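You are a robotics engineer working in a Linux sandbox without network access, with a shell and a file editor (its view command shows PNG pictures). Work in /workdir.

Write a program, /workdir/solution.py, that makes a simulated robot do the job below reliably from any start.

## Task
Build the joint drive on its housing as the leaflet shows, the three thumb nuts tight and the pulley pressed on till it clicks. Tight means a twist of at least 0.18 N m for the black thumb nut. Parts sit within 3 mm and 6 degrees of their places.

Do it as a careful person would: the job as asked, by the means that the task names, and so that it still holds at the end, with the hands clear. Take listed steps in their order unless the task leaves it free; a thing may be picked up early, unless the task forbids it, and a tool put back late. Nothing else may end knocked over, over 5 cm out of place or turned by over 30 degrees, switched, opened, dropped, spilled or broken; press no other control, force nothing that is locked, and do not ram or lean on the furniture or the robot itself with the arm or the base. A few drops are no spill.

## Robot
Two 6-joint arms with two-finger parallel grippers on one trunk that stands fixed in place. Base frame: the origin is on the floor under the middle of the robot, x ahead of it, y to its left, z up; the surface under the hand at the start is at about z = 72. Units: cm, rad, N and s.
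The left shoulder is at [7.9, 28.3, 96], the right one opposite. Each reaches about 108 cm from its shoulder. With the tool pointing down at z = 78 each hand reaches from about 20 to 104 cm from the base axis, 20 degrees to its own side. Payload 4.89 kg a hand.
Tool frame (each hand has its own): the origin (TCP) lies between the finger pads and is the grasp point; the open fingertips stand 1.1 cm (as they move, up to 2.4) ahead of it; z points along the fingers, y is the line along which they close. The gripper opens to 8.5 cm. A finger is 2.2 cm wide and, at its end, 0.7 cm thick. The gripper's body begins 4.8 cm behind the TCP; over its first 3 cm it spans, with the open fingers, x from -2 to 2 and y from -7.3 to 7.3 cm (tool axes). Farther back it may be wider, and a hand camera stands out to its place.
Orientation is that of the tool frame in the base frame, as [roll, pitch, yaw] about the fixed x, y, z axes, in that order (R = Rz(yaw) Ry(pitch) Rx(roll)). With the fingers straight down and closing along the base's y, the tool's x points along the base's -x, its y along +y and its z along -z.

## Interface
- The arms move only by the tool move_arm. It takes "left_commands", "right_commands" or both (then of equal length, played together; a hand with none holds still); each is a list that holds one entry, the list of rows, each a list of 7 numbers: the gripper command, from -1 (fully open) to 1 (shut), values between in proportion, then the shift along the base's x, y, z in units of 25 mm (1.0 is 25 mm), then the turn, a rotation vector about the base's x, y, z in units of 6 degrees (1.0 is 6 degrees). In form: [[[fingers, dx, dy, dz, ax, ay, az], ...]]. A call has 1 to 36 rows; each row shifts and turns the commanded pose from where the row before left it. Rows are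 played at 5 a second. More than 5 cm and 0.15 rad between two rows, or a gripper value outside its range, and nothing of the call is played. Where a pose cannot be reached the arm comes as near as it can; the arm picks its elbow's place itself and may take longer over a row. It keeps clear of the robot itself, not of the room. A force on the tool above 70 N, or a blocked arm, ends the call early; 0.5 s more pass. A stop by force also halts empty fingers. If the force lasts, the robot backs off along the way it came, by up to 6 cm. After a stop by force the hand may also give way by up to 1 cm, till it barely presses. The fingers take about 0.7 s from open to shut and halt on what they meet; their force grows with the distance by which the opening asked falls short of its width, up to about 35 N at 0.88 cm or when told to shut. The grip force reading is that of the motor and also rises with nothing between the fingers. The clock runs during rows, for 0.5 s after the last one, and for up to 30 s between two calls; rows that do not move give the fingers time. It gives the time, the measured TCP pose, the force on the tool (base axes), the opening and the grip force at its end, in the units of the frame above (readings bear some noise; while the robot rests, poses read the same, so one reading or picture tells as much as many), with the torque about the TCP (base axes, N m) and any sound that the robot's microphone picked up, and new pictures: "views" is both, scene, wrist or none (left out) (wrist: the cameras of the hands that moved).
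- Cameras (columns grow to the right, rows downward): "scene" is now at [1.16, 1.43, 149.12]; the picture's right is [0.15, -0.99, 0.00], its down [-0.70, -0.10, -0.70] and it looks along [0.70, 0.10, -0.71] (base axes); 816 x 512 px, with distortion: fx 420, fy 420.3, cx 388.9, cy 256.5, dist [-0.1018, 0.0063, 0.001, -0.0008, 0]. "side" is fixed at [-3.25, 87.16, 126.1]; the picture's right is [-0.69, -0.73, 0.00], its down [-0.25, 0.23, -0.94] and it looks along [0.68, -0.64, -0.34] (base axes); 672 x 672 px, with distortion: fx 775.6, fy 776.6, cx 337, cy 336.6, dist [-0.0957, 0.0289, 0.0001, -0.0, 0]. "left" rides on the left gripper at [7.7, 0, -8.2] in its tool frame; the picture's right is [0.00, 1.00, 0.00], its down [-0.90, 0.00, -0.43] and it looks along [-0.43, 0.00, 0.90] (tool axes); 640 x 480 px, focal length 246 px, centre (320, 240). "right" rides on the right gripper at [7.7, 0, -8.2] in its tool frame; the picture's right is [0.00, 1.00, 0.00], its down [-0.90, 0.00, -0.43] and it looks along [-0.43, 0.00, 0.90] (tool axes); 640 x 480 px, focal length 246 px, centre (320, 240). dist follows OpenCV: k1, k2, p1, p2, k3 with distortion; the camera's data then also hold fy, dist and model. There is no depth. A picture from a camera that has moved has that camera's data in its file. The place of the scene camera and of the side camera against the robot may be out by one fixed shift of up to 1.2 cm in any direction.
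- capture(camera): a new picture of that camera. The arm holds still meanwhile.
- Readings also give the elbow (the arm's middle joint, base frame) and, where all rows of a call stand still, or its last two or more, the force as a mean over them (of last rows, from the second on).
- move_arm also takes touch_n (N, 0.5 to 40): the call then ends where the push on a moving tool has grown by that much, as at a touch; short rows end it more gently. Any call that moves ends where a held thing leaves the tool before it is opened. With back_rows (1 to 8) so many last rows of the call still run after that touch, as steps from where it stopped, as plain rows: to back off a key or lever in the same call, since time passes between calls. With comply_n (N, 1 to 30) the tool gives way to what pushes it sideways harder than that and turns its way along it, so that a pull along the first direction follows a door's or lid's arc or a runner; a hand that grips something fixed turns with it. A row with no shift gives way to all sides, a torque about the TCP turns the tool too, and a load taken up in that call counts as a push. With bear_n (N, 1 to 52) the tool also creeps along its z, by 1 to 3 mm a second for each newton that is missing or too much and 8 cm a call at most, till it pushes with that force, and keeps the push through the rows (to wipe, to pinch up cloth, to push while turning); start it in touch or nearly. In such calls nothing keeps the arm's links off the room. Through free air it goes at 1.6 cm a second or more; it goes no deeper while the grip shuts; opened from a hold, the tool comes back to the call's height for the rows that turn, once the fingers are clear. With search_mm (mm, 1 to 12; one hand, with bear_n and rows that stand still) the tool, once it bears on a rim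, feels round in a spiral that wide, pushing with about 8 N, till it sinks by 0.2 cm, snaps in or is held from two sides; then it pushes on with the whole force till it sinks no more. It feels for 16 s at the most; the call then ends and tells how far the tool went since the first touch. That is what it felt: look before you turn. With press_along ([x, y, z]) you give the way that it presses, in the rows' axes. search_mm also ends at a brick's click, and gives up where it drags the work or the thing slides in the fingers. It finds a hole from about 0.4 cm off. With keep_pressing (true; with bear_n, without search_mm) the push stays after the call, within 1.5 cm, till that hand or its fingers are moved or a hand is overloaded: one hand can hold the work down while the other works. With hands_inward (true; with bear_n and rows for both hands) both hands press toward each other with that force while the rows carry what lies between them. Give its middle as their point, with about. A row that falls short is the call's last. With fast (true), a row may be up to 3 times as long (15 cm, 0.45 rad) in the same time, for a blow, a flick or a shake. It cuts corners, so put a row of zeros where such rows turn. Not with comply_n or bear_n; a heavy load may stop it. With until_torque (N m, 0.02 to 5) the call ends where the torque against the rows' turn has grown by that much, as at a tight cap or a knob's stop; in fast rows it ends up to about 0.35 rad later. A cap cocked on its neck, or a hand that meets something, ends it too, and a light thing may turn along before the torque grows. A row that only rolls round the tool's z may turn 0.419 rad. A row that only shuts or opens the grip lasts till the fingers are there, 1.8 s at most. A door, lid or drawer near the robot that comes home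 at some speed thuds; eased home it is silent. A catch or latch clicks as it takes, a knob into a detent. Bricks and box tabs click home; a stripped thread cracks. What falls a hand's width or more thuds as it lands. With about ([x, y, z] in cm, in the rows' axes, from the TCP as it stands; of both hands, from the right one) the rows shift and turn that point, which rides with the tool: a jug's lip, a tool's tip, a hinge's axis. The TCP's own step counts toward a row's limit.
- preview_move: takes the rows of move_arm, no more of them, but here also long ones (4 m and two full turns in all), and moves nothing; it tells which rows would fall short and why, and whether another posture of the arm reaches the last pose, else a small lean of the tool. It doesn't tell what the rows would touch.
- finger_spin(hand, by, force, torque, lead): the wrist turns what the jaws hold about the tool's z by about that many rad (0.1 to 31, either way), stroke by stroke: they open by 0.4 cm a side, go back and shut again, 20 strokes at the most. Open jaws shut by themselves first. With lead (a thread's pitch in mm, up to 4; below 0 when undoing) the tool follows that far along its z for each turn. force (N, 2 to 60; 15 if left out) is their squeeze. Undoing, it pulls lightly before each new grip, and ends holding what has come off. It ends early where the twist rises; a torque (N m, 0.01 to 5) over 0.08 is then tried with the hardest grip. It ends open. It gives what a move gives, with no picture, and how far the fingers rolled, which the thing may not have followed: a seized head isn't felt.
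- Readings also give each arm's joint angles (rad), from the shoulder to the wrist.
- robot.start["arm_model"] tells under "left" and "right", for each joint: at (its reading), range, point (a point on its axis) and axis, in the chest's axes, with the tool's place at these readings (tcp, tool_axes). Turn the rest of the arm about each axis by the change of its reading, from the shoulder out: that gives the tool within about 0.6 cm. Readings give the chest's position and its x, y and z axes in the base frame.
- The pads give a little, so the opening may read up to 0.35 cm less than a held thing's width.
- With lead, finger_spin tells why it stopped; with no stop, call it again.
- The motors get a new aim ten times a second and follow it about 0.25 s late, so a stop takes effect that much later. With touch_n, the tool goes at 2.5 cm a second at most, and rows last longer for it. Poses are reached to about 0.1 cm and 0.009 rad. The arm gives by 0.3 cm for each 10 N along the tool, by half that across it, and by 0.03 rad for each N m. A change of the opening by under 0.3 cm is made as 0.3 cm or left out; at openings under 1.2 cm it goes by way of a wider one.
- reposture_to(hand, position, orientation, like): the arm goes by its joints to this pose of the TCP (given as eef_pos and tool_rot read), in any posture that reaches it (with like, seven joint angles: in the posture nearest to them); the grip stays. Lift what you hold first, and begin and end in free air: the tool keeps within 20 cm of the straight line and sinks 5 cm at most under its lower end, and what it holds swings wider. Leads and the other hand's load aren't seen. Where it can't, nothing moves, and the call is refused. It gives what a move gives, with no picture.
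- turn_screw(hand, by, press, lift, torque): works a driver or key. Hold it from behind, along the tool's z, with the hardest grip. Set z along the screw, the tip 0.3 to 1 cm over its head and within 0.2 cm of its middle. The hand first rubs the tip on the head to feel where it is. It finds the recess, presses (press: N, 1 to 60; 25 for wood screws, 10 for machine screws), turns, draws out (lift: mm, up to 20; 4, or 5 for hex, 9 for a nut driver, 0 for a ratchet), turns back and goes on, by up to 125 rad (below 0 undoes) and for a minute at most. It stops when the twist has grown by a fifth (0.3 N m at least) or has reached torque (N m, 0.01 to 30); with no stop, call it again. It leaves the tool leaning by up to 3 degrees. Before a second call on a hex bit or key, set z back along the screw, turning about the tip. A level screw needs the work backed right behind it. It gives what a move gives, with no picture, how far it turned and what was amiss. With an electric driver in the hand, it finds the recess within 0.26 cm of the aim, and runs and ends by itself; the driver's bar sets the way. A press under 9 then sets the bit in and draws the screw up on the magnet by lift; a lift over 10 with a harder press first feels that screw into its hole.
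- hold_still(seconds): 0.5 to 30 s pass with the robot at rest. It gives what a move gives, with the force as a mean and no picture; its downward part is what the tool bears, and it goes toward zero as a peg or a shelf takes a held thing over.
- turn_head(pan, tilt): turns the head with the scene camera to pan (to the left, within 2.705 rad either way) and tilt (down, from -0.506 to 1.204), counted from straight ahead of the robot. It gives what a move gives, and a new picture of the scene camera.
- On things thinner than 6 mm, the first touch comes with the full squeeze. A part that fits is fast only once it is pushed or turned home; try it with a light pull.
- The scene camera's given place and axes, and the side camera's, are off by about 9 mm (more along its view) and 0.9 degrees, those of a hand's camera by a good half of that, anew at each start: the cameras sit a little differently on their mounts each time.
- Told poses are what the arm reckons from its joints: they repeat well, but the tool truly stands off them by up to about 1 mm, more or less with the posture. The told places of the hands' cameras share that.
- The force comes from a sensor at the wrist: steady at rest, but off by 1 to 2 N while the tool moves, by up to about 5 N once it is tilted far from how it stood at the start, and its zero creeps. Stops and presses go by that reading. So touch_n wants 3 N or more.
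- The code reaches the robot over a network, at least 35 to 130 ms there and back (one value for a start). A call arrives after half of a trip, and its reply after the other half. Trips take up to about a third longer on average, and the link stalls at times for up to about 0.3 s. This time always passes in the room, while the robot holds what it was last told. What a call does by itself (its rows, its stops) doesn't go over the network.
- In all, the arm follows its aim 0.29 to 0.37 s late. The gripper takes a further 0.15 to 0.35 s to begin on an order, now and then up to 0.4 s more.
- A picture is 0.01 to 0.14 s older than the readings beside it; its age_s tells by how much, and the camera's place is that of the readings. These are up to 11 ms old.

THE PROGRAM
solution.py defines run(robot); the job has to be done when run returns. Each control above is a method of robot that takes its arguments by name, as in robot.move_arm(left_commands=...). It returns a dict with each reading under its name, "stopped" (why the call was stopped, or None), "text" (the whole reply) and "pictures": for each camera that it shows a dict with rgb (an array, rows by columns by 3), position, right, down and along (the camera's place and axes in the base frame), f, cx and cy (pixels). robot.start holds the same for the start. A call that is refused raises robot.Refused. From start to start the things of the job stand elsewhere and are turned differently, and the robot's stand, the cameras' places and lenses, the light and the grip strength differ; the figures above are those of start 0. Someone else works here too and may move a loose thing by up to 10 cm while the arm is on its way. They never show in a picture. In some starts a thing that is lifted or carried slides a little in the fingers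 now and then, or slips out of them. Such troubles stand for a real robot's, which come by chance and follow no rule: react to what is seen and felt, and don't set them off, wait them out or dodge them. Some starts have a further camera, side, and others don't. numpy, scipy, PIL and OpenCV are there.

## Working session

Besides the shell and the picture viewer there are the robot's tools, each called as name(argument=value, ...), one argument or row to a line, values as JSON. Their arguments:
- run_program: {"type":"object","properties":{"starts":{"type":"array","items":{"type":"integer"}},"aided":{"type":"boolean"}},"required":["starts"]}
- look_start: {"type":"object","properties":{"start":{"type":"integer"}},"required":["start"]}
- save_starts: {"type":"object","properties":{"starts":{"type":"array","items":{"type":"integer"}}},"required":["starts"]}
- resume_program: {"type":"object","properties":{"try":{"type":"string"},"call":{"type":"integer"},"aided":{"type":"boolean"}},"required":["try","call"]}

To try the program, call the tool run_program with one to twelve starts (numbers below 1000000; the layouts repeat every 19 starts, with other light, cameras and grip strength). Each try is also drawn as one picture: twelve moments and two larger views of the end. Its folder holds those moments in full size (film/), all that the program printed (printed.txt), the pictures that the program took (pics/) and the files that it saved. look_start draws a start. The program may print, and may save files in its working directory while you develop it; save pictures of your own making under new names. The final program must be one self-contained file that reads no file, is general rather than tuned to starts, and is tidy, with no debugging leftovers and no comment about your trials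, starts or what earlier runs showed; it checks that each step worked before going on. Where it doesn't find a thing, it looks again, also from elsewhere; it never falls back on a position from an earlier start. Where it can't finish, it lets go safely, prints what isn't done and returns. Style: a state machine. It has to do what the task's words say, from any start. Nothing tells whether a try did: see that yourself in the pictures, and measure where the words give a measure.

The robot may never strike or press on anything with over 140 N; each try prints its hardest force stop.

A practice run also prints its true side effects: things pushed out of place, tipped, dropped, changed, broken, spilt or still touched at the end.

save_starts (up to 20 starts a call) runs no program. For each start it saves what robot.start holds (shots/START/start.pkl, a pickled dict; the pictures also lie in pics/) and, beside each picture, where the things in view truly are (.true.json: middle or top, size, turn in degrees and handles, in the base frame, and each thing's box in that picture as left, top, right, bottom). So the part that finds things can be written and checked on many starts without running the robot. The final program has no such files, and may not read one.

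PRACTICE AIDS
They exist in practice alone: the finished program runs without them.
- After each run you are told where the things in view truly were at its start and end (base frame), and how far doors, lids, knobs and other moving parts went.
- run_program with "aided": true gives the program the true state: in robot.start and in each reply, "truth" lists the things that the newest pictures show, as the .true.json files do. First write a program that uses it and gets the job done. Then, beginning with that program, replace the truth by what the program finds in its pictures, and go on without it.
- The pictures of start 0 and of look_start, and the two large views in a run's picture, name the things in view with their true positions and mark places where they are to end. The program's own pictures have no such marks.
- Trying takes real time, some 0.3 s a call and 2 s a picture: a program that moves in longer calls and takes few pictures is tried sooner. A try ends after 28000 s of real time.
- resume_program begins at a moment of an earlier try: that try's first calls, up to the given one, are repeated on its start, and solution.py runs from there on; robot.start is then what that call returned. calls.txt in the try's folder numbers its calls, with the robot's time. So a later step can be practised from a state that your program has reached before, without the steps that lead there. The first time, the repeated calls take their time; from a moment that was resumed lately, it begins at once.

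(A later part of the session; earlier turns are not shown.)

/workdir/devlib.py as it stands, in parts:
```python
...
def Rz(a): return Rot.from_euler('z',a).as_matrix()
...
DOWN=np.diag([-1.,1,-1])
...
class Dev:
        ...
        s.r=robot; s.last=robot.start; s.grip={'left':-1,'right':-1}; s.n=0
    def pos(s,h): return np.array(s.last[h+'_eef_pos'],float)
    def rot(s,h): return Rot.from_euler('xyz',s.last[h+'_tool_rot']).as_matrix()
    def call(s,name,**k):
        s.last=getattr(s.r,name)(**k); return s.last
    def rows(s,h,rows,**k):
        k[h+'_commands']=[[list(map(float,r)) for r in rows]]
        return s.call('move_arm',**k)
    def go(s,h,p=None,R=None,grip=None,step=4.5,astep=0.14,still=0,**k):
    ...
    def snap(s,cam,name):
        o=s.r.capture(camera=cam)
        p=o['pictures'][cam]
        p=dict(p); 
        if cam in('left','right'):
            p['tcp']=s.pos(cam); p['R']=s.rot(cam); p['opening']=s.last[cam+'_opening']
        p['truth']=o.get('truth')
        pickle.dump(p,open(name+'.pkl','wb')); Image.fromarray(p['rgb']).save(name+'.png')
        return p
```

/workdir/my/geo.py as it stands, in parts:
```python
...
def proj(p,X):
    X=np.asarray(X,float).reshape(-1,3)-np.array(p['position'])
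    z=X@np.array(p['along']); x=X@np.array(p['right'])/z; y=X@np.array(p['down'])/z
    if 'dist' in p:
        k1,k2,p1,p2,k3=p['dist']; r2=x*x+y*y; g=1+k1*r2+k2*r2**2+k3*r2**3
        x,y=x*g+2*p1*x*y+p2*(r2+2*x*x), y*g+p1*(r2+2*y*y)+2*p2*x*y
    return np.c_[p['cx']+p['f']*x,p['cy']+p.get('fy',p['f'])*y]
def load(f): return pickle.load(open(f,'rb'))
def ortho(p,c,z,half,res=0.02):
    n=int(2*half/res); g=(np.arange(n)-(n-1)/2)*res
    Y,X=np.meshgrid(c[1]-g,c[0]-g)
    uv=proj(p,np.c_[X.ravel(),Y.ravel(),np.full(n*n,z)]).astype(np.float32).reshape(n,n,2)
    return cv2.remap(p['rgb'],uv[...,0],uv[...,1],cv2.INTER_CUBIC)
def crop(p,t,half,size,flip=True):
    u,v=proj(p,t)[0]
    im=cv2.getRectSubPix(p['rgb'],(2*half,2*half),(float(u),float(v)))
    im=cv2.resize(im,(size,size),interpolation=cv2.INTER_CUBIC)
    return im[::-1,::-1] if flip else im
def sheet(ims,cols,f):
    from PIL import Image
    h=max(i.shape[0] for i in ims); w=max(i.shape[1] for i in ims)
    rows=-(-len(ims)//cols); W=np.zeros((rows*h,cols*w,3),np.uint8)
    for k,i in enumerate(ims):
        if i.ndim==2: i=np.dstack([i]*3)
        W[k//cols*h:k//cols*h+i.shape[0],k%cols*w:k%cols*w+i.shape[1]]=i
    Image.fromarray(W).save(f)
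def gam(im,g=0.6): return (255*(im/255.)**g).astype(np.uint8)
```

View /workdir/my/a.png

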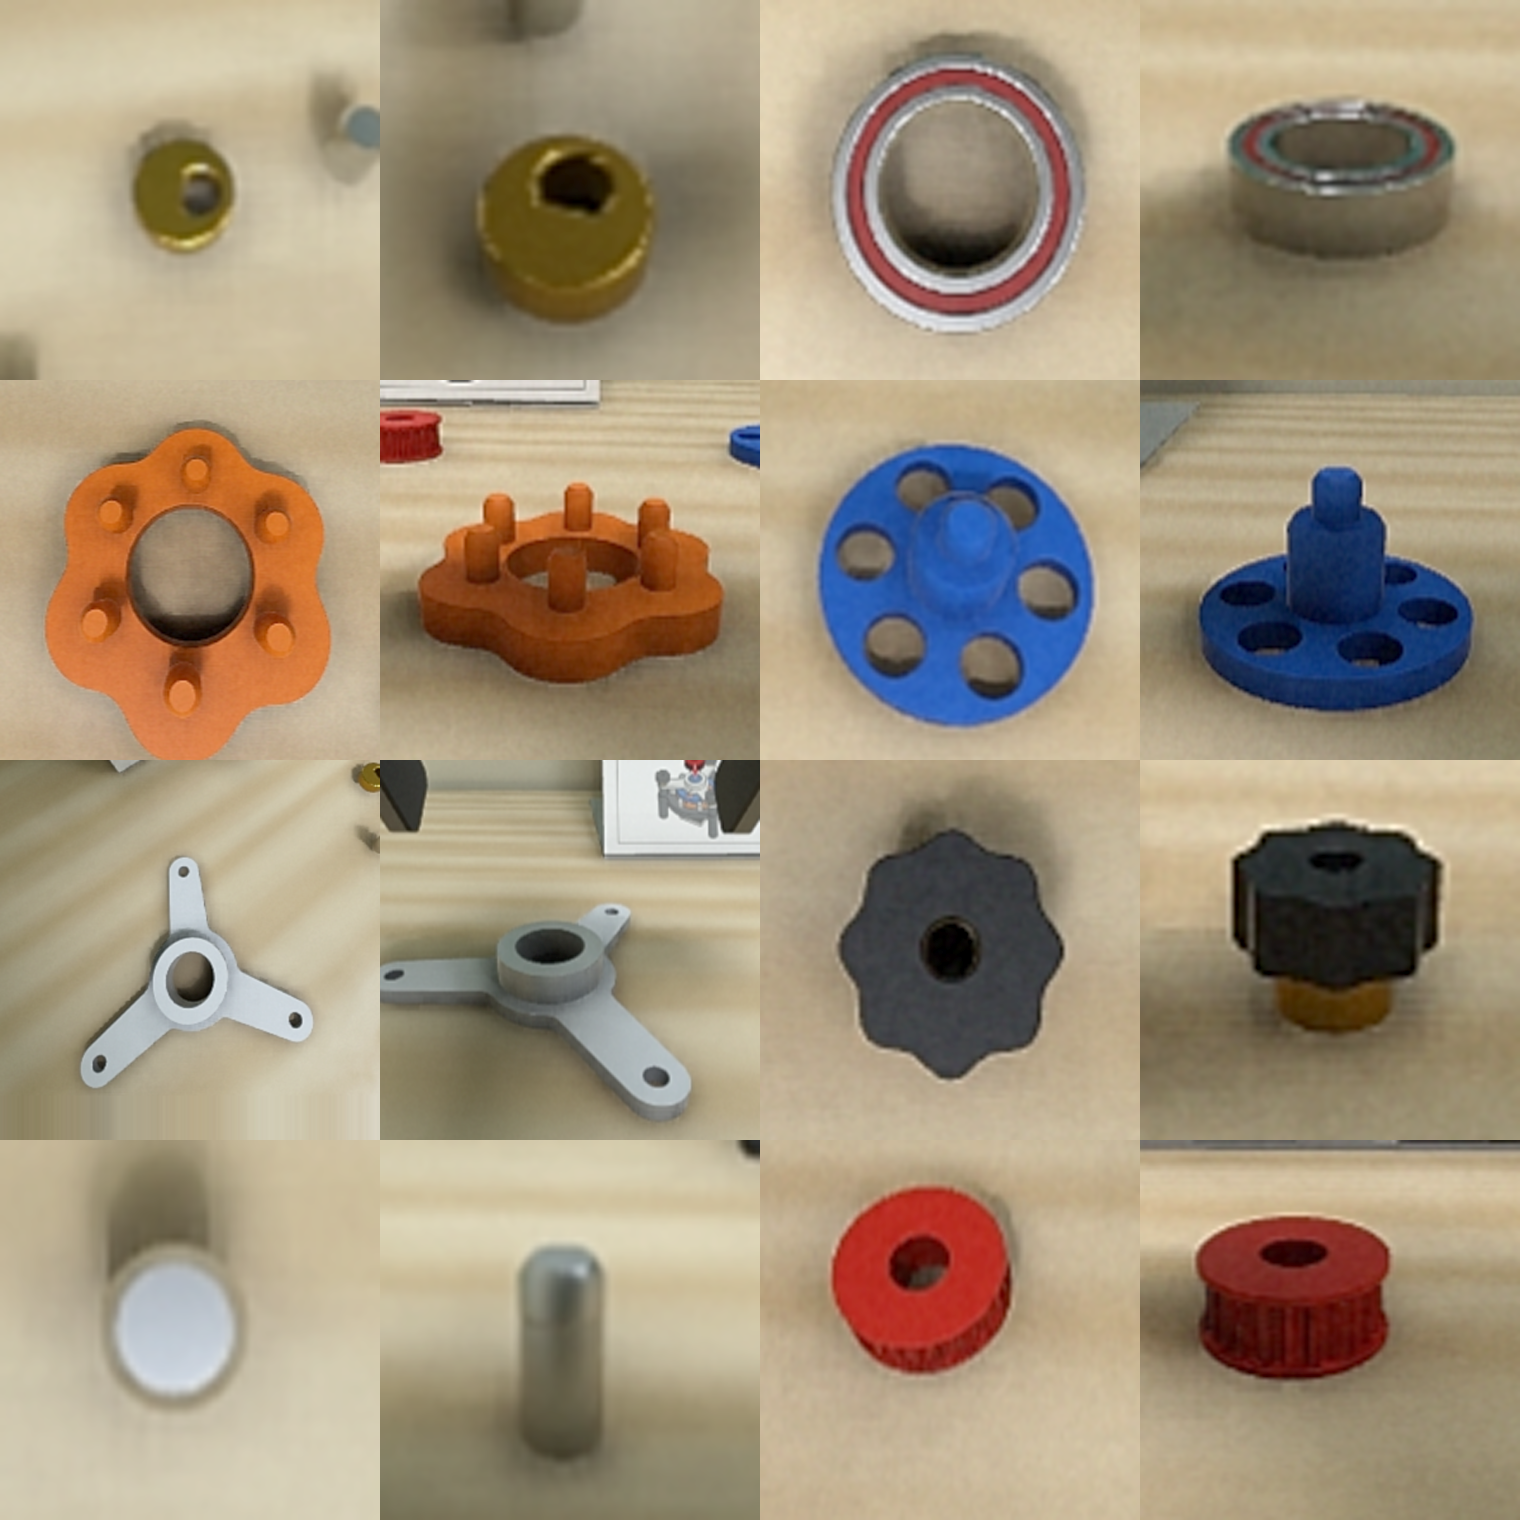

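```bash
cd /workdir; python3 -c "
import sys,glob; sys.path.insert(0,'my')
from geo import *
from scipy.spatial.transform import Rotation as Rot
np.set_printoptions(precision=4,suppress=True,linewidth=200)
for f in sorted(glob.glob('runs/003_start0/*.pkl')):
    p=load(f)
    C=np.c_[p['right'],p['down'],p['along']]
    t=p['R'].T@(p['position']-p['tcp'])
    M=p['R'].T@C
    print(f[16:].ljust(18),t,Rot.from_matrix(M).as_euler('xyz'),p['age_s'], p['position'])
print(p.keys())
d=load('shots/0/start.pkl')
for h in ('left','right'):
    m=d['arm_model'][h]
    P=np.array(m['point']);A=np.array(m['axis'])
    u=np.array([A[1][1],-A[1][0],0]); v=A[1]
    print(h,[(np.round((q-P[0])@u,2),np.round((q-P[0])@v,2),q[2]) for q in list(P)+[np.array(m['tcp'])]])
for s in range(19):
    d=load(f'shots/{s}/start.pkl'); print(s,d['arm_model']['left']['point'][0],d['arm_model']['right']['point'][0],d['left_joint angles'],d['right_joint angles'])
"
```

```text
bear_side.pkl      [ 7.6191  0.0157 -8.217 ] [-0.4434 -0.0004  1.5705] 0.08 [ 55.19 -30.25  80.16]
bear_top.pkl       [ 7.7    -0.0102 -8.22  ] [-0.4444  0.0005  1.5712] 0.097 [ 70.55 -30.34  85.45]
cam_obl.pkl        [ 7.6628 -0.006  -8.1794] [-0.4463 -0.0016  1.5702] 0.08 [93.16 23.53 85.14]
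cam_top.pkl        [ 7.7094 -0.0153 -8.1465] [-0.4439  0.0001  1.5704] 0.084 [88.69 17.63 92.24]
cover_side.pkl     [ 7.6536 -0.0225 -8.1593] [-0.444   0.001   1.5709] 0.075 [78.48 32.99 80.93]
cover_top.pkl      [ 7.6774  0.0051 -8.1573] [-0.4442 -0.001   1.5713] 0.092 [90.65 30.5  91.22]
disc_side.pkl      [ 7.6474  0.0184 -8.2171] [-0.4437 -0.0007  1.571 ] 0.101 [65.09 -9.89 80.14]
disc_top.pkl       [ 7.7129  0.0314 -8.2092] [-0.4446 -0.      1.5712] 0.095 [ 80.51 -10.01  85.6 ]
flange_side.pkl    [ 7.6284  0.0093 -8.2088] [-0.4433 -0.0009  1.5709] 0.087 [ 79.34 -20.33  81.24]
flange_top.pkl     [ 7.698   0.0005 -8.2096] [-0.4442  0.0005  1.5707] 0.084 [ 89.14 -18.6   92.86]
h_obl-90.pkl       [ 7.6566  0.0047 -8.1647] [-0.4456 -0.0011  1.5709] 0.074 [80.31 17.41 92.64]
h_obl0.pkl         [ 7.67  -0.038 -8.2  ] [-0.4436  0.0009  1.571 ] 0.102 [71.32  8.35 92.55]
h_obl90.pkl        [ 7.6982  0.0124 -8.1635] [-0.4458  0.0005  1.5711] 0.099 [87.87 11.76 94.19]
h_side.pkl         [ 7.7331  0.0164 -8.1733] [-0.4447 -0.0002  1.5706] 0.096 [87.68 11.21 94.19]
h_side2.pkl        [ 7.6785 -0.0215 -8.1305] [-0.4452  0.0001  1.5703] 0.091 [72.67 21.82 84.17]
h_top-90.pkl       [ 7.6993 -0.0081 -8.1786] [-0.4451 -0.0014  1.5707] 0.088 [80.24  8.43 92.5 ]
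h_top0.pkl         [ 7.6963 -0.028  -8.1646] [-0.4452  0.0008  1.5707] 0.083 [80.27  8.41 92.54]
h_top90.pkl        [ 7.7168  0.     -8.1535] [-0.4457  0.0005  1.5712] 0.093 [87.86 11.97 94.08]
nut_side.pkl       [ 7.6671  0.0136 -8.2319] [-0.4438 -0.0017  1.5716] 0.088 [ 61.23 -17.08  81.28]
nut_top.pkl        [ 7.71    0.0318 -8.2299] [-0.4446 -0.      1.5716] 0.082 [ 76.58 -17.13  86.49]
pin_side.pkl       [ 7.6569 -0.0245 -8.195 ] [-0.4437  0.0001  1.5714] 0.083 [55.08 18.64 79.29]
pin_top.pkl        [ 7.6664 -0.0121 -8.1747] [-0.4444  0.0002  1.5696] 0.087 [68.69 18.81 84.94]
pulley_side.pkl    [ 7.6519  0.022  -8.2148] [-0.4449 -0.0016  1.571 ] 0.08 [79.64 -2.96 80.81]
pulley_top.pkl     [ 7.6504 -0.0078 -8.2331] [-0.443  -0.0002  1.5705] 0.091 [86.08 -6.43 92.4 ]
rack.pkl           [ 7.6636  0.0029 -8.1654] [-0.4447  0.0005  1.571 ] 0.079 [71.97 28.03 85.86]
dict_keys(['position', 'right', 'down', 'along', 'f', 'cx', 'cy', 'age_s', 'rgb', 'tcp', 'R', 'opening', 'truth'])
left [(np.float64(0.0), np.float64(0.0), np.float64(0.0)), (np.float64(0.0), np.float64(-13.8), np.float64(0.0)), (np.float64(0.0), np.float64(-13.8), np.float64(0.0)), (np.float64(9.11), np.float64(-0.7), np.float64(41.51)), (np.float64(47.53), np.float64(-0.7), np.float64(33.73)), (np.float64(47.53), np.float64(-13.4), np.float64(33.73)), (np.float64(57.52), np.float64(-13.4), np.float64(23.73)), (np.float64(57.51), np.float64(-13.4), np.float64(9.52))]
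right [(np.float64(0.0), np.float64(0.0), np.float64(0.0)), (np.float64(-0.0), np.float64(13.8), np.float64(0.0)), (np.float64(-0.0), np.float64(13.8), np.float64(0.0)), (np.float64(6.12), np.float64(0.7), np.float64(42.06)), (np.float64(45.06), np.float64(0.7), np.float64(37.59)), (np.float64(45.06), np.float64(13.4), np.float64(37.59)), (np.float64(55.07), np.float64(13.4), np.float64(27.59)), (np.float64(55.07), np.float64(13.41), np.float64(13.39))]
0 [6.0, 42.0, 0.0] [6.0, -42.0, 0.0] [-0.14, 0.216, 0.0, 1.555, 1.77, 1.571, -0.14] [0.122, 0.145, 0.0, 1.541, 1.686, 1.571, 0.122]
1 [6.0, 42.0, 0.0] [6.0, -42.0, 0.0] [0.202, 0.07, 0.0, 1.787, 1.855, 1.571, 0.202] [0.003, 0.26, 0.0, 1.552, 1.812, 1.571, 0.003]
2 [6.0, 42.0, 0.0] [6.0, -42.0, 0.0] [0.147, 0.126, 0.0, 1.754, 1.88, 1.571, 0.147] [0.007, 0.286, 0.0, 1.412, 1.698, 1.573, 0.005]
3 [6.0, 42.0, 0.0] [6.0, -42.0, 0.0] [0.22, 0.065, 0.0, 1.689, 1.754, 1.571, 0.218] [0.164, 0.033, 0.0, 1.831, 1.864, 1.571, 0.166]
4 [6.0, 42.0, 0.0] [6.0, -42.0, 0.0] [-0.145, 0.106, 0.0, 1.778, 1.885, 1.571, -0.145] [0.36, 0.206, 0.0, 1.473, 1.681, 1.569, 0.36]
5 [6.0, 42.0, 0.0] [6.0, -42.0, 0.0] [-0.122, -0.068, 0.0, 1.827, 1.758, 1.571, -0.124] [0.272, 0.12, 0.0, 1.641, 1.763, 1.569, 0.271]
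6 [6.0, 42.0, 0.0] [6.0, -42.0, 0.0] [0.204, 0.257, 0.0, 1.449, 1.703, 1.571, 0.204] [0.077, 0.087, 0.0, 1.717, 1.805, 1.571, 0.077]
7 [6.0, 42.0, 0.0] [6.0, -42.0, 0.0] [-0.117, -0.009, 0.0, 1.855, 1.848, 1.569, -0.117] [0.108, 0.093, 0.0, 1.728, 1.82, 1.571, 0.108]
8 [6.0, 42.0, 0.0] [6.0, -42.0, 0.0] [0.073, -0.058, 0.0, 1.916, 1.859, 1.571, 0.073] [-0.002, 0.342, 0.0, 1.471, 1.815, 1.571, -0.003]
9 [6.0, 42.0, 0.0] [6.0, -42.0, 0.0] [-0.07, 0.314, 0.0, 1.485, 1.799, 1.573, -0.07] [0.168, 0.056, 0.0, 1.873, 1.927, 1.571, 0.168]
10 [6.0, 42.0, 0.0] [6.0, -42.0, 0.0] [0.243, 0.138, 0.0, 1.81, 1.948, 1.571, 0.241] [-0.03, 0.019, 0.0, 1.843, 1.862, 1.571, -0.03]
11 [6.0, 42.0, 0.0] [6.0, -42.0, 0.0] [-0.379, 0.187, 0.0, 1.637, 1.824, 1.571, -0.377] [0.375, 0.243, 0.0, 1.548, 1.791, 1.571, 0.377]
12 [6.0, 42.0, 0.0] [6.0, -42.0, 0.0] [-0.009, 0.279, 0.0, 1.419, 1.7, 1.571, -0.009] [0.045, 0.112, 0.0, 1.609, 1.721, 1.573, 0.045]
13 [6.0, 42.0, 0.0] [6.0, -42.0, 0.0] [-0.164, 0.112, 0.0, 1.6, 1.712, 1.571, -0.164] [0.283, 0.124, 0.0, 1.569, 1.695, 1.571, 0.284]
14 [6.0, 42.0, 0.0] [6.0, -42.0, 0.0] [0.127, -0.024, 0.0, 1.796, 1.77, 1.571, 0.127] [0.038, 0.024, 0.0, 1.836, 1.862, 1.571, 0.038]
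15 [6.0, 42.0, 0.0] [6.0, -42.0, 0.0] [0.223, 0.267, 0.0, 1.581, 1.848, 1.571, 0.222] [0.145, -0.009, 0.0, 1.772, 1.765, 1.571, 0.147]
16 [6.0, 42.0, 0.0] [6.0, -42.0, 0.0] [0.042, 0.354, 0.0, 1.478, 1.833, 1.571, 0.042] [-0.014, 0.195, 0.0, 1.756, 1.953, 1.571, -0.016]
17 [6.0, 42.0, 0.0] [6.0, -42.0, 0.0] [-0.23, 0.269, 0.0, 1.63, 1.899, 1.571, -0.23] [0.117, 0.211, 0.0, 1.639, 1.85, 1.571, 0.119]
18 [6.0, 42.0, 0.0] [6.0, -42.0, 0.0] [0.037, 0.318, 0.0, 1.56, 1.878, 1.571, 0.037] [0.113, 0.284, 0.0, 1.599, 1.883, 1.571, 0.113]
```

```bash
cd /workdir; cat > my/cal0.py <<'EOF'
import sys,glob; sys.path.insert(0,'my')
from geo import *
from scipy.spatial.transform import Rotation as Rot
from scipy.optimize import least_squares
from scipy import ndimage as ndi
np.set_printoptions(precision=3,suppress=True,linewidth=200)
R='runs/003_start0/'
def corr(p,c):
    q=dict(p); C=np.c_[p['right'],p['down'],p['along']]
    q['position']=p['position']+C@c[:3]; C=C@Rot.from_rotvec(c[3:6]).as_matrix()
    q['right'],q['down'],q['along']=C.T
    return q
def edges(gray,uv,nuv,span,sign):
    s=np.arange(-span,span+.01,.25)
    P=uv[:,None]+s[None,:,None]*nuv[:,None]
    v=ndi.map_coordinates(gray,[P[...,1],P[...,0]],order=1,mode='nearest')
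    g=ndi.gaussian_filter1d(v,2,axis=1,order=1)*4*sign
    k=np.clip(g.argmax(1),1,len(s)-2); i=np.arange(len(uv))
    a,b,c=g[i,k-1],g[i,k],g[i,k+1]
    off=s[k]+.25*np.clip(.5*(a-c)/np.minimum(a-2*b+c,-1e-6),-1,1)
    return uv+off[:,None]*nuv,b
if __name__=='__main__':
    names=['h_top0','h_obl0','h_top-90','h_obl-90','h_top90','h_side2']
    V=[load(R+n+'.pkl') for n in names]
    ims=[]
    obs=[]
    for p in V:
        o=ortho(p,[80.3,8.4],77,7,0.03); ims.append(gam(o))
        g=cv2.GaussianBlur(o.mean(2).astype(np.float32),(0,0),2)
        r=cv2.GaussianBlur(g,(0,0),22)-cv2.GaussianBlur(g,(0,0),8)
        r=(cv2.medianBlur(g.astype(np.uint8),71)-cv2.GaussianBlur(g,(0,0),8))*(cv2.medianBlur(g.astype(np.uint8),71)<110)
        pk=np.argwhere((r==ndi.maximum_filter(r,41))&(r>8))
        n=o.shape[0]
        xy=np.c_[80.3-(pk[:,0]-(n-1)/2)*.03,8.4-(pk[:,1]-(n-1)/2)*.03]
        d=xy-[80.3,8.4]
        print(np.c_[np.hypot(*d.T),np.degrees(np.arctan2(d[:,1],d[:,0]))].round(1).tolist())
    sheet(ims,3,'my/a.png')
EOF
python3 my/cal0.py
```

```text
[[7.2, -15.3], [6.8, -24.8], [5.7, -18.4], [4.7, 23.3], [4.2, -22.8], [5.7, 49.7], [4.6, 67.5], [1.4, 19.6], [7.1, 81.3], [3.6, -73.4], [5.8, 84.5], [4.1, 113.3], [3.3, -132.0], [3.5, 166.4], [4.5, -148.7], [8.2, 130.6], [7.7, 133.9], [6.8, 141.6], [6.4, 147.1], [5.6, 162.1], [5.4, -171.6]]
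[[7.9, 28.5], [7.0, -1.4], [7.5, -24.1], [9.1, 41.7], [6.5, -8.7], [5.6, 17.2], [6.1, -29.1], [5.6, -19.6], [8.2, 56.5], [8.2, -56.6], [5.7, 38.1], [4.6, 22.6], [4.2, -24.4], [5.0, -47.7], [5.6, 61.9], [6.8, 70.0], [7.2, -73.2], [4.5, 66.4], [3.7, -74.8], [0.5, 50.0], [5.6, 88.0], [6.4, 96.6], [4.1, 112.7], [3.3, -132.0], [5.4, 115.9], [3.4, 166.1], [5.1, -138.1], [5.8, -160.5]]
[[7.2, -16.3], [8.5, 37.3], [7.3, -25.9], [5.8, 7.6], [5.8, -20.1], [4.6, 21.8], [5.7, 46.3], [4.3, -23.4], [5.2, -45.2], [4.5, 65.6], [1.4, 11.8], [3.8, -74.0], [5.2, 86.8], [3.9, 113.7], [3.3, -129.8], [6.1, 122.0], [3.4, 167.5], [4.5, -146.4], [5.6, -141.6]]
[[7.3, -34.2], [5.8, 9.7], [5.9, -16.1], [5.9, 31.6], [4.8, 22.8], [4.3, -22.6], [7.5, 58.4], [4.6, 65.9], [6.2, 79.2], [3.7, -71.6], [1.1, 41.8], [4.1, 112.5], [3.1, -130.7], [3.4, 166.0], [4.5, -150.3], [5.5, -140.1], [6.5, -133.1], [9.1, -130.8], [8.1, -148.6], [7.3, -162.9]]
[[6.4, -2.5], [6.7, -27.2], [7.6, 39.9], [4.6, 21.5], [4.3, -24.9], [5.8, 67.2], [4.4, 65.8], [3.8, -73.3], [1.0, 21.6], [5.8, 87.5], [7.0, 94.3], [4.0, 113.0], [3.2, -129.3], [3.4, 166.9], [4.5, -142.6], [6.1, -143.6], [6.1, -156.1], [7.5, -152.4], [8.3, -145.0]]
[[8.1, -32.5], [6.2, -9.6], [6.8, 28.0], [6.4, -21.1], [5.7, 12.8], [5.6, 28.8], [4.7, -26.2], [6.4, 51.3], [5.3, -41.6], [3.9, 26.1], [4.2, -70.0], [1.2, -3.7], [6.6, 80.2], [3.5, 109.5], [6.6, -100.3], [3.3, -122.0], [6.6, 108.5], [6.9, -112.5], [3.2, 173.2], [5.6, -124.9], [4.5, -140.7], [7.8, 117.0], [6.6, 125.0], [7.7, -123.7], [4.5, -170.2], [4.7, 177.6], [6.8, -134.6], [6.8, 143.3]]
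```

View /workdir/my/a.png

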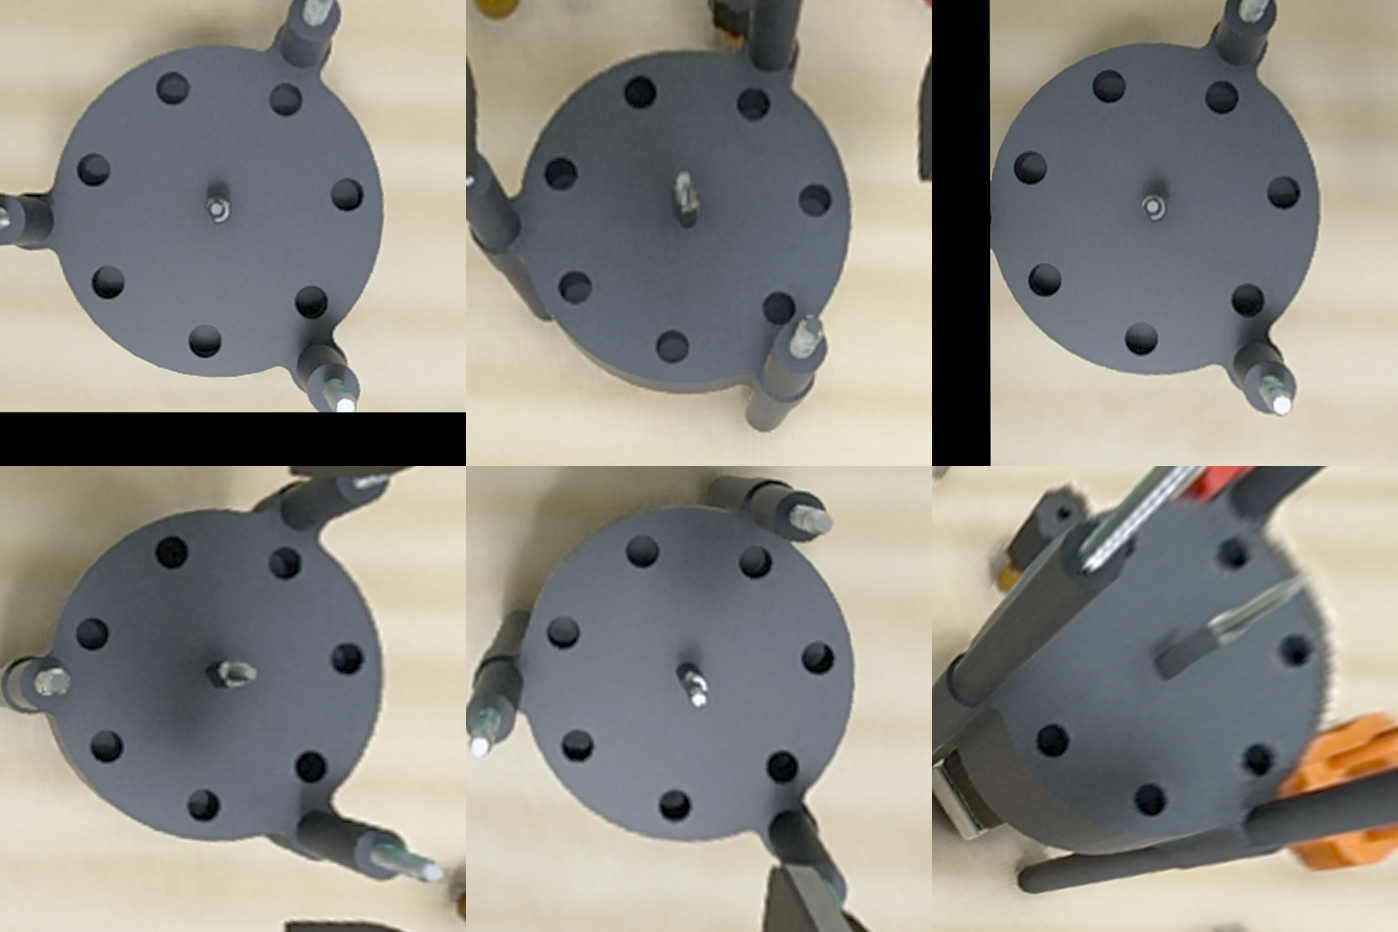

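```bash
cd /workdir; cat > my/cal1.py <<'EOF'
import sys; sys.path.insert(0,'my')
from cal0 import *
names=['h_top0','h_obl0','h_top-90','h_obl-90','h_top90','h_side2']
V=[load(R+n+'.pkl') for n in names]
G=[np.log(p['rgb'].astype(np.float32).mean(2)+8) for p in V]
# x: cam6, cx,cy,z,yaw,Rh,rh
x=np.r_[np.zeros(6),81.0,8.85,77,np.radians(123),3.9,0.5]
th=np.linspace(0,2*np.pi,24,endpoint=False)
def pts(x,dr=0):
    a=x[9]+np.arange(7)*2*np.pi/7
    X=x[6]+x[10]*np.cos(a)[:,None]+(x[11]+dr)*np.cos(th); Y=x[7]+x[10]*np.sin(a)[:,None]+(x[11]+dr)*np.sin(th)
    return np.c_[X.ravel(),Y.ravel(),np.full(X.size,x[8])]
for it,span in enumerate([5,4,3,2,2]):
    O=[]
    for p,g in zip(V,G):
        q=corr(p,x[:6]); uv=proj(q,pts(x)); n=proj(q,pts(x,.02))-uv
        t=np.roll(uv.reshape(7,-1,2),-1,1)-np.roll(uv.reshape(7,-1,2),1,1); t=t.reshape(-1,2); nn=np.c_[t[:,1],-t[:,0]]; nn/=np.linalg.norm(nn,axis=1)[:,None]; nn*=np.sign((nn*n).sum(1))[:,None]
        e,s=edges(g,uv,nn,span,1); O.append((e,nn,np.clip(s/.15,0,1)))
    def res(x):
        return np.concatenate([((proj(corr(p,x[:6]),pts(x))-e)*n).sum(1)*w for p,(e,n,w) in zip(V,O)])
    r=least_squares(res,x,loss='soft_l1',f_scale=.3); x=r.x
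    print(x[:3],np.degrees(x[3:6]),x[6:9],np.degrees(x[9]),x[10:],np.sqrt((r.fun.reshape(len(V),-1)**2).mean(1)))
np.save('my/cal_left0.npy',x)
ims=[]
for p in V:
    q=corr(p,x[:6]); ims.append(gam(crop(q,[x[6],x[7],77.7],22,440,False)))
sheet(ims,3,'my/a.png')
EOF
python3 my/cal1.py
```

```text
[-0.023  0.395 -0.709] [ 0.256 -0.172 -0.208] [80.949  8.757 77.475] 123.08506378118338 [4.    0.486] [0.335 0.355 0.248 0.198 0.364 1.207]
[-0.017  0.394 -0.713] [ 0.242 -0.185 -0.248] [80.951  8.758 77.479] 123.11174416536974 [3.999 0.494] [0.256 0.153 0.246 0.251 0.322 0.722]
[-0.018  0.393 -0.712] [ 0.24  -0.182 -0.246] [80.951  8.758 77.479] 123.11055745618079 [3.999 0.494] [0.257 0.154 0.246 0.251 0.322 0.56 ]
[-0.02   0.393 -0.712] [ 0.239 -0.174 -0.243] [80.951  8.758 77.478] 123.10943792196282 [3.999 0.494] [0.258 0.154 0.245 0.251 0.323 0.368]
[-0.02   0.393 -0.712] [ 0.239 -0.174 -0.242] [80.951  8.758 77.478] 123.10935447571708 [3.999 0.494] [0.258 0.154 0.245 0.251 0.323 0.367]
```

View /workdir/my/a.png

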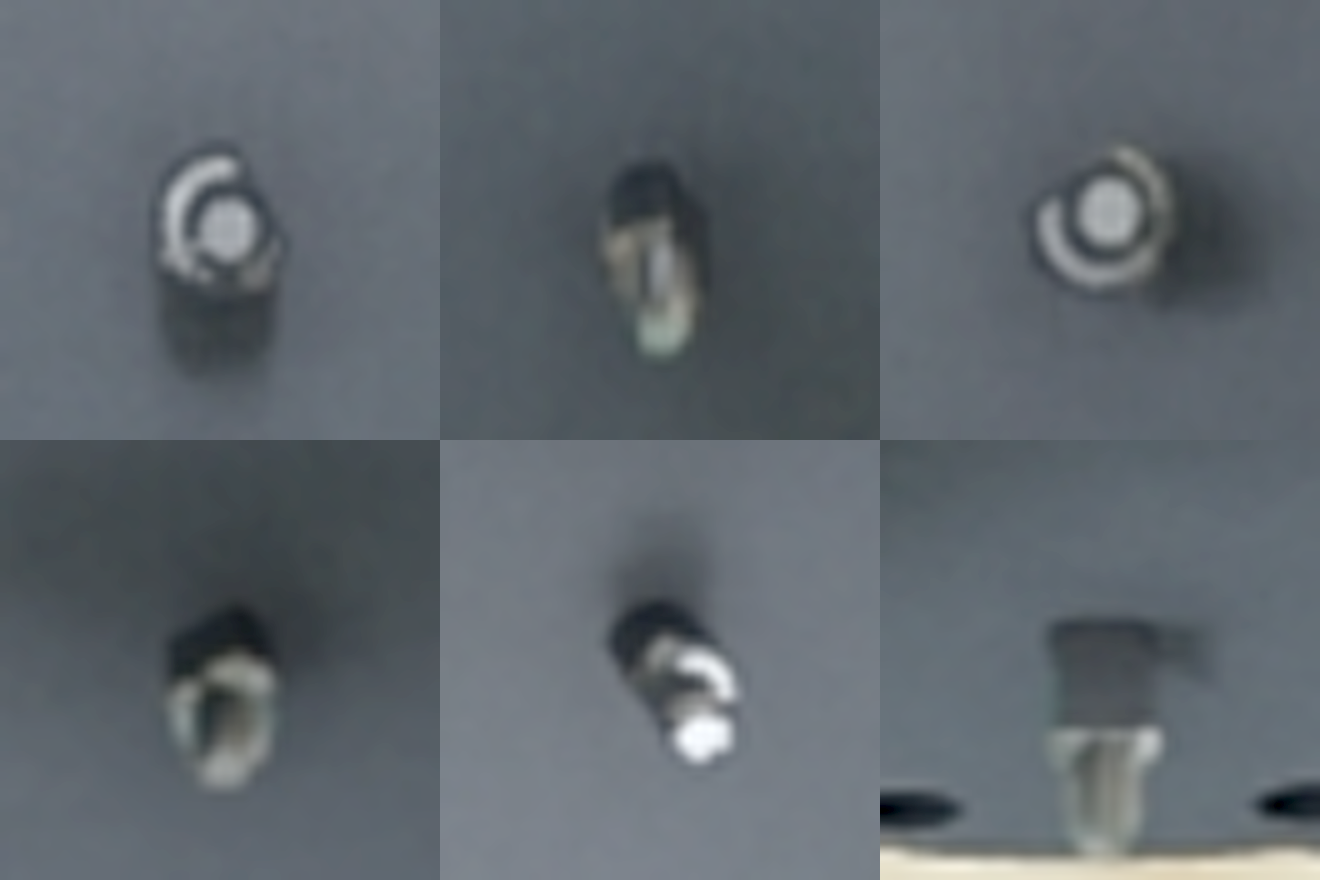

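```bash
cd /workdir; cat > solution.py <<'EOF'
import sys,time; sys.path.insert(0,'/workdir')
from devlib import *
np.set_printoptions(precision=3,suppress=True,linewidth=200)
def run(robot):
    D=Dev(robot); h='left'
    def rep(tag,o):
        extra=[l for l in o['text'].split('\n') if not l.startswith(('left_','right_','chest','head','t:','left joints','right joints'))]
        print(tag,o['t'],o[h+'_eef_pos'],o[h+'_tool_rot'],'F',o[h+'_contact_force'],'T',o[h+'_ft_torque'],'w',o[h+'_opening'],o[h+'_finger_force'],o['stopped'],extra)
    def campose():
        t=time.time(); o=robot.capture(camera=h); p=o['pictures'][h]; return p['position'],round(time.time()-t,2),list(o.keys())
    t=time.time()
    rep('go',D.go(h,[62,25,80],DOWN,grip=1)); print(time.time()-t)
    print(D.last.keys())
    print(campose())
    for i in range(2):
        rep('zero',D.rows(h,[[1,0,0,0,0,0,0]])); print(campose()[0])
    for i in range(4):
        rep('x+.03',D.rows(h,[[1,.03/2.5,0,0,0,0,0]])); print(campose()[0])
    for i in range(3):
        rep('y-.05',D.rows(h,[[1,0,-.05/2.5,0,0,0,0]])); print(campose()[0])
    rep('go',D.go(h,[62,25,75.5],DOWN))
    rep('touch',D.rows(h,[[1,0,0,-.1/2.5,0,0,0]]*20,touch_n=3))
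    rep('hold',D.call('hold_still',seconds=.5))
    for i in range(3): rep('z-.1',D.rows(h,[[1,0,0,-.1/2.5,0,0,0],[1,0,0,0,0,0,0],[1,0,0,0,0,0,0]]))
    for i in range(6): rep('z+.1',D.rows(h,[[1,0,0,.1/2.5,0,0,0],[1,0,0,0,0,0,0],[1,0,0,0,0,0,0]]))
    D.go(h,[62,25,86]); D.snap(h,'shut')
    for g in (.8,.6,.4,.2,0,-.5,-1):
        rep('g%g'%g,D.go(h,grip=g,still=2)); D.snap(h,'g%g'%g)
    # housing: plate height, then lift by the shaft
    H=np.array([80.95,8.76])
    D.go(h,[H[0]-2.2,H[1],86],DOWN,grip=1); D.go(h,[H[0]-2.2,H[1],81],DOWN,still=2)
    rep('plate',D.rows(h,[[1,0,0,-.1/2.5,0,0,0]]*20,touch_n=3))
    rep('hold',D.call('hold_still',seconds=.5))
    D.go(h,[H[0]-2.2,H[1],83]);D.go(h,[*H,83],still=2)
    rep('tip',D.rows(h,[[1,0,0,-.1/2.5,0,0,0]]*30,touch_n=3))
    rep('hold',D.call('hold_still',seconds=.5))
    D.go(h,[*H,83]); R=Rz(math.radians(33))@DOWN
    rep('pre',D.go(h,[*H,83],R,grip=.5,still=3))
    rep('down',D.go(h,[*H,80.1],R,step=1,still=2,touch_n=5))
    rep('shut',D.go(h,grip=1,still=4))
    rep('lift',D.go(h,[*H,81],R,step=.3,still=4)); D.snap(h,'lifted'); D.snap('side','lifted_side')
    rep('hold',D.call('hold_still',seconds=1))
    rep('move',D.go(h,[H[0]-7,H[1],81],R,step=1,still=4))
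    rep('down',D.go(h,[H[0]-7,H[1],80.1],R,step=.2,still=4))
    rep('open',D.go(h,grip=.5,still=4))
    D.go(h,[H[0]-7,H[1],95]); D.snap(h,'end')
EOF
```

```text
(no output)
```

run_program(
  starts=[0],
  aided=true,
)

```text
start 0: the program ran to its end; ended at 82 s after 69 calls; force stops 0; side effects: none; picture: runs/004_start0/film.png
truly, at the start (base frame, cm): drive housing middle [80.3, 8.4, 76.6], turned 123.0 degrees; brass cam middle [93.2, 16.6, 72.5], turned 74.0 degrees; ball bearing middle [70.6, -30.3, 72.5], turned -66.0 degrees; orange lobed disc middle [80.4, -9.9, 73.1], turned 87.0 degrees; steel pin middle [97.7, 10.6, 73.2], turned 93.0 degrees; steel pin middle [68.6, 18.7, 73.2], turned 86.0 degrees; steel pin middle [63.3, 7.7, 73.2], turned -54.0 degrees; steel pin middle [69.6, 36.2, 73.2], turned 62.0 degrees; steel pin middle [67.8, 40.1, 73.2], turned -109.0 degrees; steel pin middle [89.6, 20.0, 73.2], turned 152.0 degrees; steel pin middle [93.5, 13.3, 73.2], turned 73.0 degrees; blue output flange middle [94.7, -20.3, 74.1], turned 49.0 degrees; white cover middle [92.3, 33.0, 72.9], turned -118.0 degrees; black thumb nut middle [92.0, 6.8, 73.0], turned -7.0 degrees; black thumb nut middle [76.6, -17.1, 73.0], turned 0.0 degrees; black thumb nut middle [71.8, -4.7, 73.0], turned -33.0 degrees
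truly, at the end (base frame, cm): drive housing middle [73.3, 8.4, 76.6], turned 123.0 degrees; brass cam middle [93.2, 16.6, 72.5], turned 74.0 degrees; ball bearing middle [70.6, -30.3, 72.5], turned -66.0 degrees; orange lobed disc middle [80.4, -9.9, 73.1], turned 87.0 degrees; steel pin middle [97.7, 10.6, 73.2], turned 93.0 degrees; steel pin middle [68.6, 18.7, 73.2], turned 86.0 degrees; steel pin middle [63.3, 7.7, 73.2], turned -54.0 degrees; steel pin middle [69.6, 36.2, 73.2], turned 62.0 degrees; steel pin middle [67.8, 40.1, 73.2], turned -109.0 degrees; steel pin middle [89.6, 20.0, 73.2], turned 152.0 degrees; steel pin middle [93.5, 13.3, 73.2], turned 73.0 degrees; blue output flange middle [94.7, -20.3, 74.1], turned 49.0 degrees; white cover middle [92.3, 33.0, 72.9], turned -118.0 degrees; black thumb nut middle [92.0, 6.8, 73.0], turned -7.0 degrees; black thumb nut middle [76.6, -17.1, 73.0], turned 0.0 degrees; black thumb nut middle [71.8, -4.7, 73.0], turned -33.0 degrees
.6 0.0 None []
g0.2 37.7 [62.03, 25.0, 85.96] [-3.136, 0.004, -3.141] F [-0.7, -0.1, -0.3] T [0.01, -0.07, -0.03] w 3.4 0.1 None []
g0 39.7 [62.03, 25.0, 85.96] [-3.136, 0.004, -3.141] F [-0.6, 0.0, 0.0] T [0.0, -0.05, -0.03] w 4.28 0.0 None []
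g-0.5 41.9 [62.03, 25.0, 85.96] [-3.136, 0.004, -3.141] F [-0.5, 0.1, -0.2] T [-0.01, -0.04, -0.03] w 6.4 0.1 None []
g-1 43.8 [62.03, 25.0, 85.96] [-3.136, 0.004, -3.141] F [-0.7, 0.1, -0.2] T [-0.02, -0.08, -0.04] w 8.48 0.0 None []
plate 51.7 [78.81, 8.76, 79.85] [-3.137, -0.005, 3.136] F [-0.3, -0.3, 1.4] T [0.04, 0.01, 0.01] w 0.0 26.5 stopped in row 15 (left hand): the force on the tool changed by as much as was asked; the commanded pose now lies on the row's line, as far along as the tool got ["stopped in row 15 (left hand): the force on the tool changed by as much as was asked; the commanded pose now lies on the row's line, as far along as the tool got"]
hold 52.8 [78.82, 8.75, 79.85] [-3.137, -0.005, 3.136] F [-0.2, -0.1, 1.1] T [0.0, -0.02, 0.0] w 0.0 26.5 None []
tip 59.1 [80.95, 8.75, 81.55] [-3.137, -0.007, 3.136] F [-0.1, 0.7, 1.1] T [-0.07, 0.04, -0.01] w 0.0 26.5 stopped in row 18 (left hand): the force on the tool changed by as much as was asked; the commanded pose now lies on the row's line, as far along as the tool got ["stopped in row 18 (left hand): the force on the tool changed by as much as was asked; the commanded pose now lies on the row's line, as far along as the tool got"]
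hold 60.2 [80.96, 8.75, 81.55] [-3.136, -0.005, 3.136] F [-0.1, 0.7, 0.8] T [-0.07, 0.04, -0.01] w 0.0 26.7 None []
pre 63.5 [80.97, 8.74, 82.99] [3.138, 0.004, -2.569] F [-0.3, -0.1, -0.1] T [0.01, -0.01, -0.02] w 2.08 0.0 None []
down 65.7 [80.98, 8.75, 80.1] [-3.138, -0.002, -2.56] F [-0.5, 0.0, 0.3] T [0.01, -0.06, 0.0] w 2.08 0.1 None []
shut 68.0 [80.98, 8.74, 80.11] [-3.136, -0.002, -2.56] F [0.2, -0.7, 0.5] T [-0.04, -0.06, 0.02] w 0.64 34.7 None []
lift 70.2 [80.91, 8.82, 81.02] [3.138, 0.002, -2.569] F [-0.4, 0.1, -5.2] T [-0.03, -0.03, -0.02] w 0.64 34.5 None []
hold 72.3 [80.91, 8.82, 81.02] [3.138, 0.002, -2.569] F [-0.1, 0.0, -5.0] T [-0.01, 0.0, -0.02] w 0.64 34.9 None []
move 75.2 [73.98, 8.71, 81.03] [3.135, -0.005, -2.56] F [0.0, 0.1, -5.0] T [0.0, 0.03, 0.0] w 0.64 34.4 None []
down 77.8 [73.97, 8.78, 80.1] [-3.138, 0.0, -2.569] F [-0.5, -0.1, -2.2] T [-0.04, 0.06, -0.01] w 0.64 34.1 None []
open 79.9 [73.97, 8.79, 80.1] [-3.138, 0.0, -2.569] F [-0.5, 0.0, 0.5] T [0.0, -0.03, 0.02] w 2.12 0.1 None []
```

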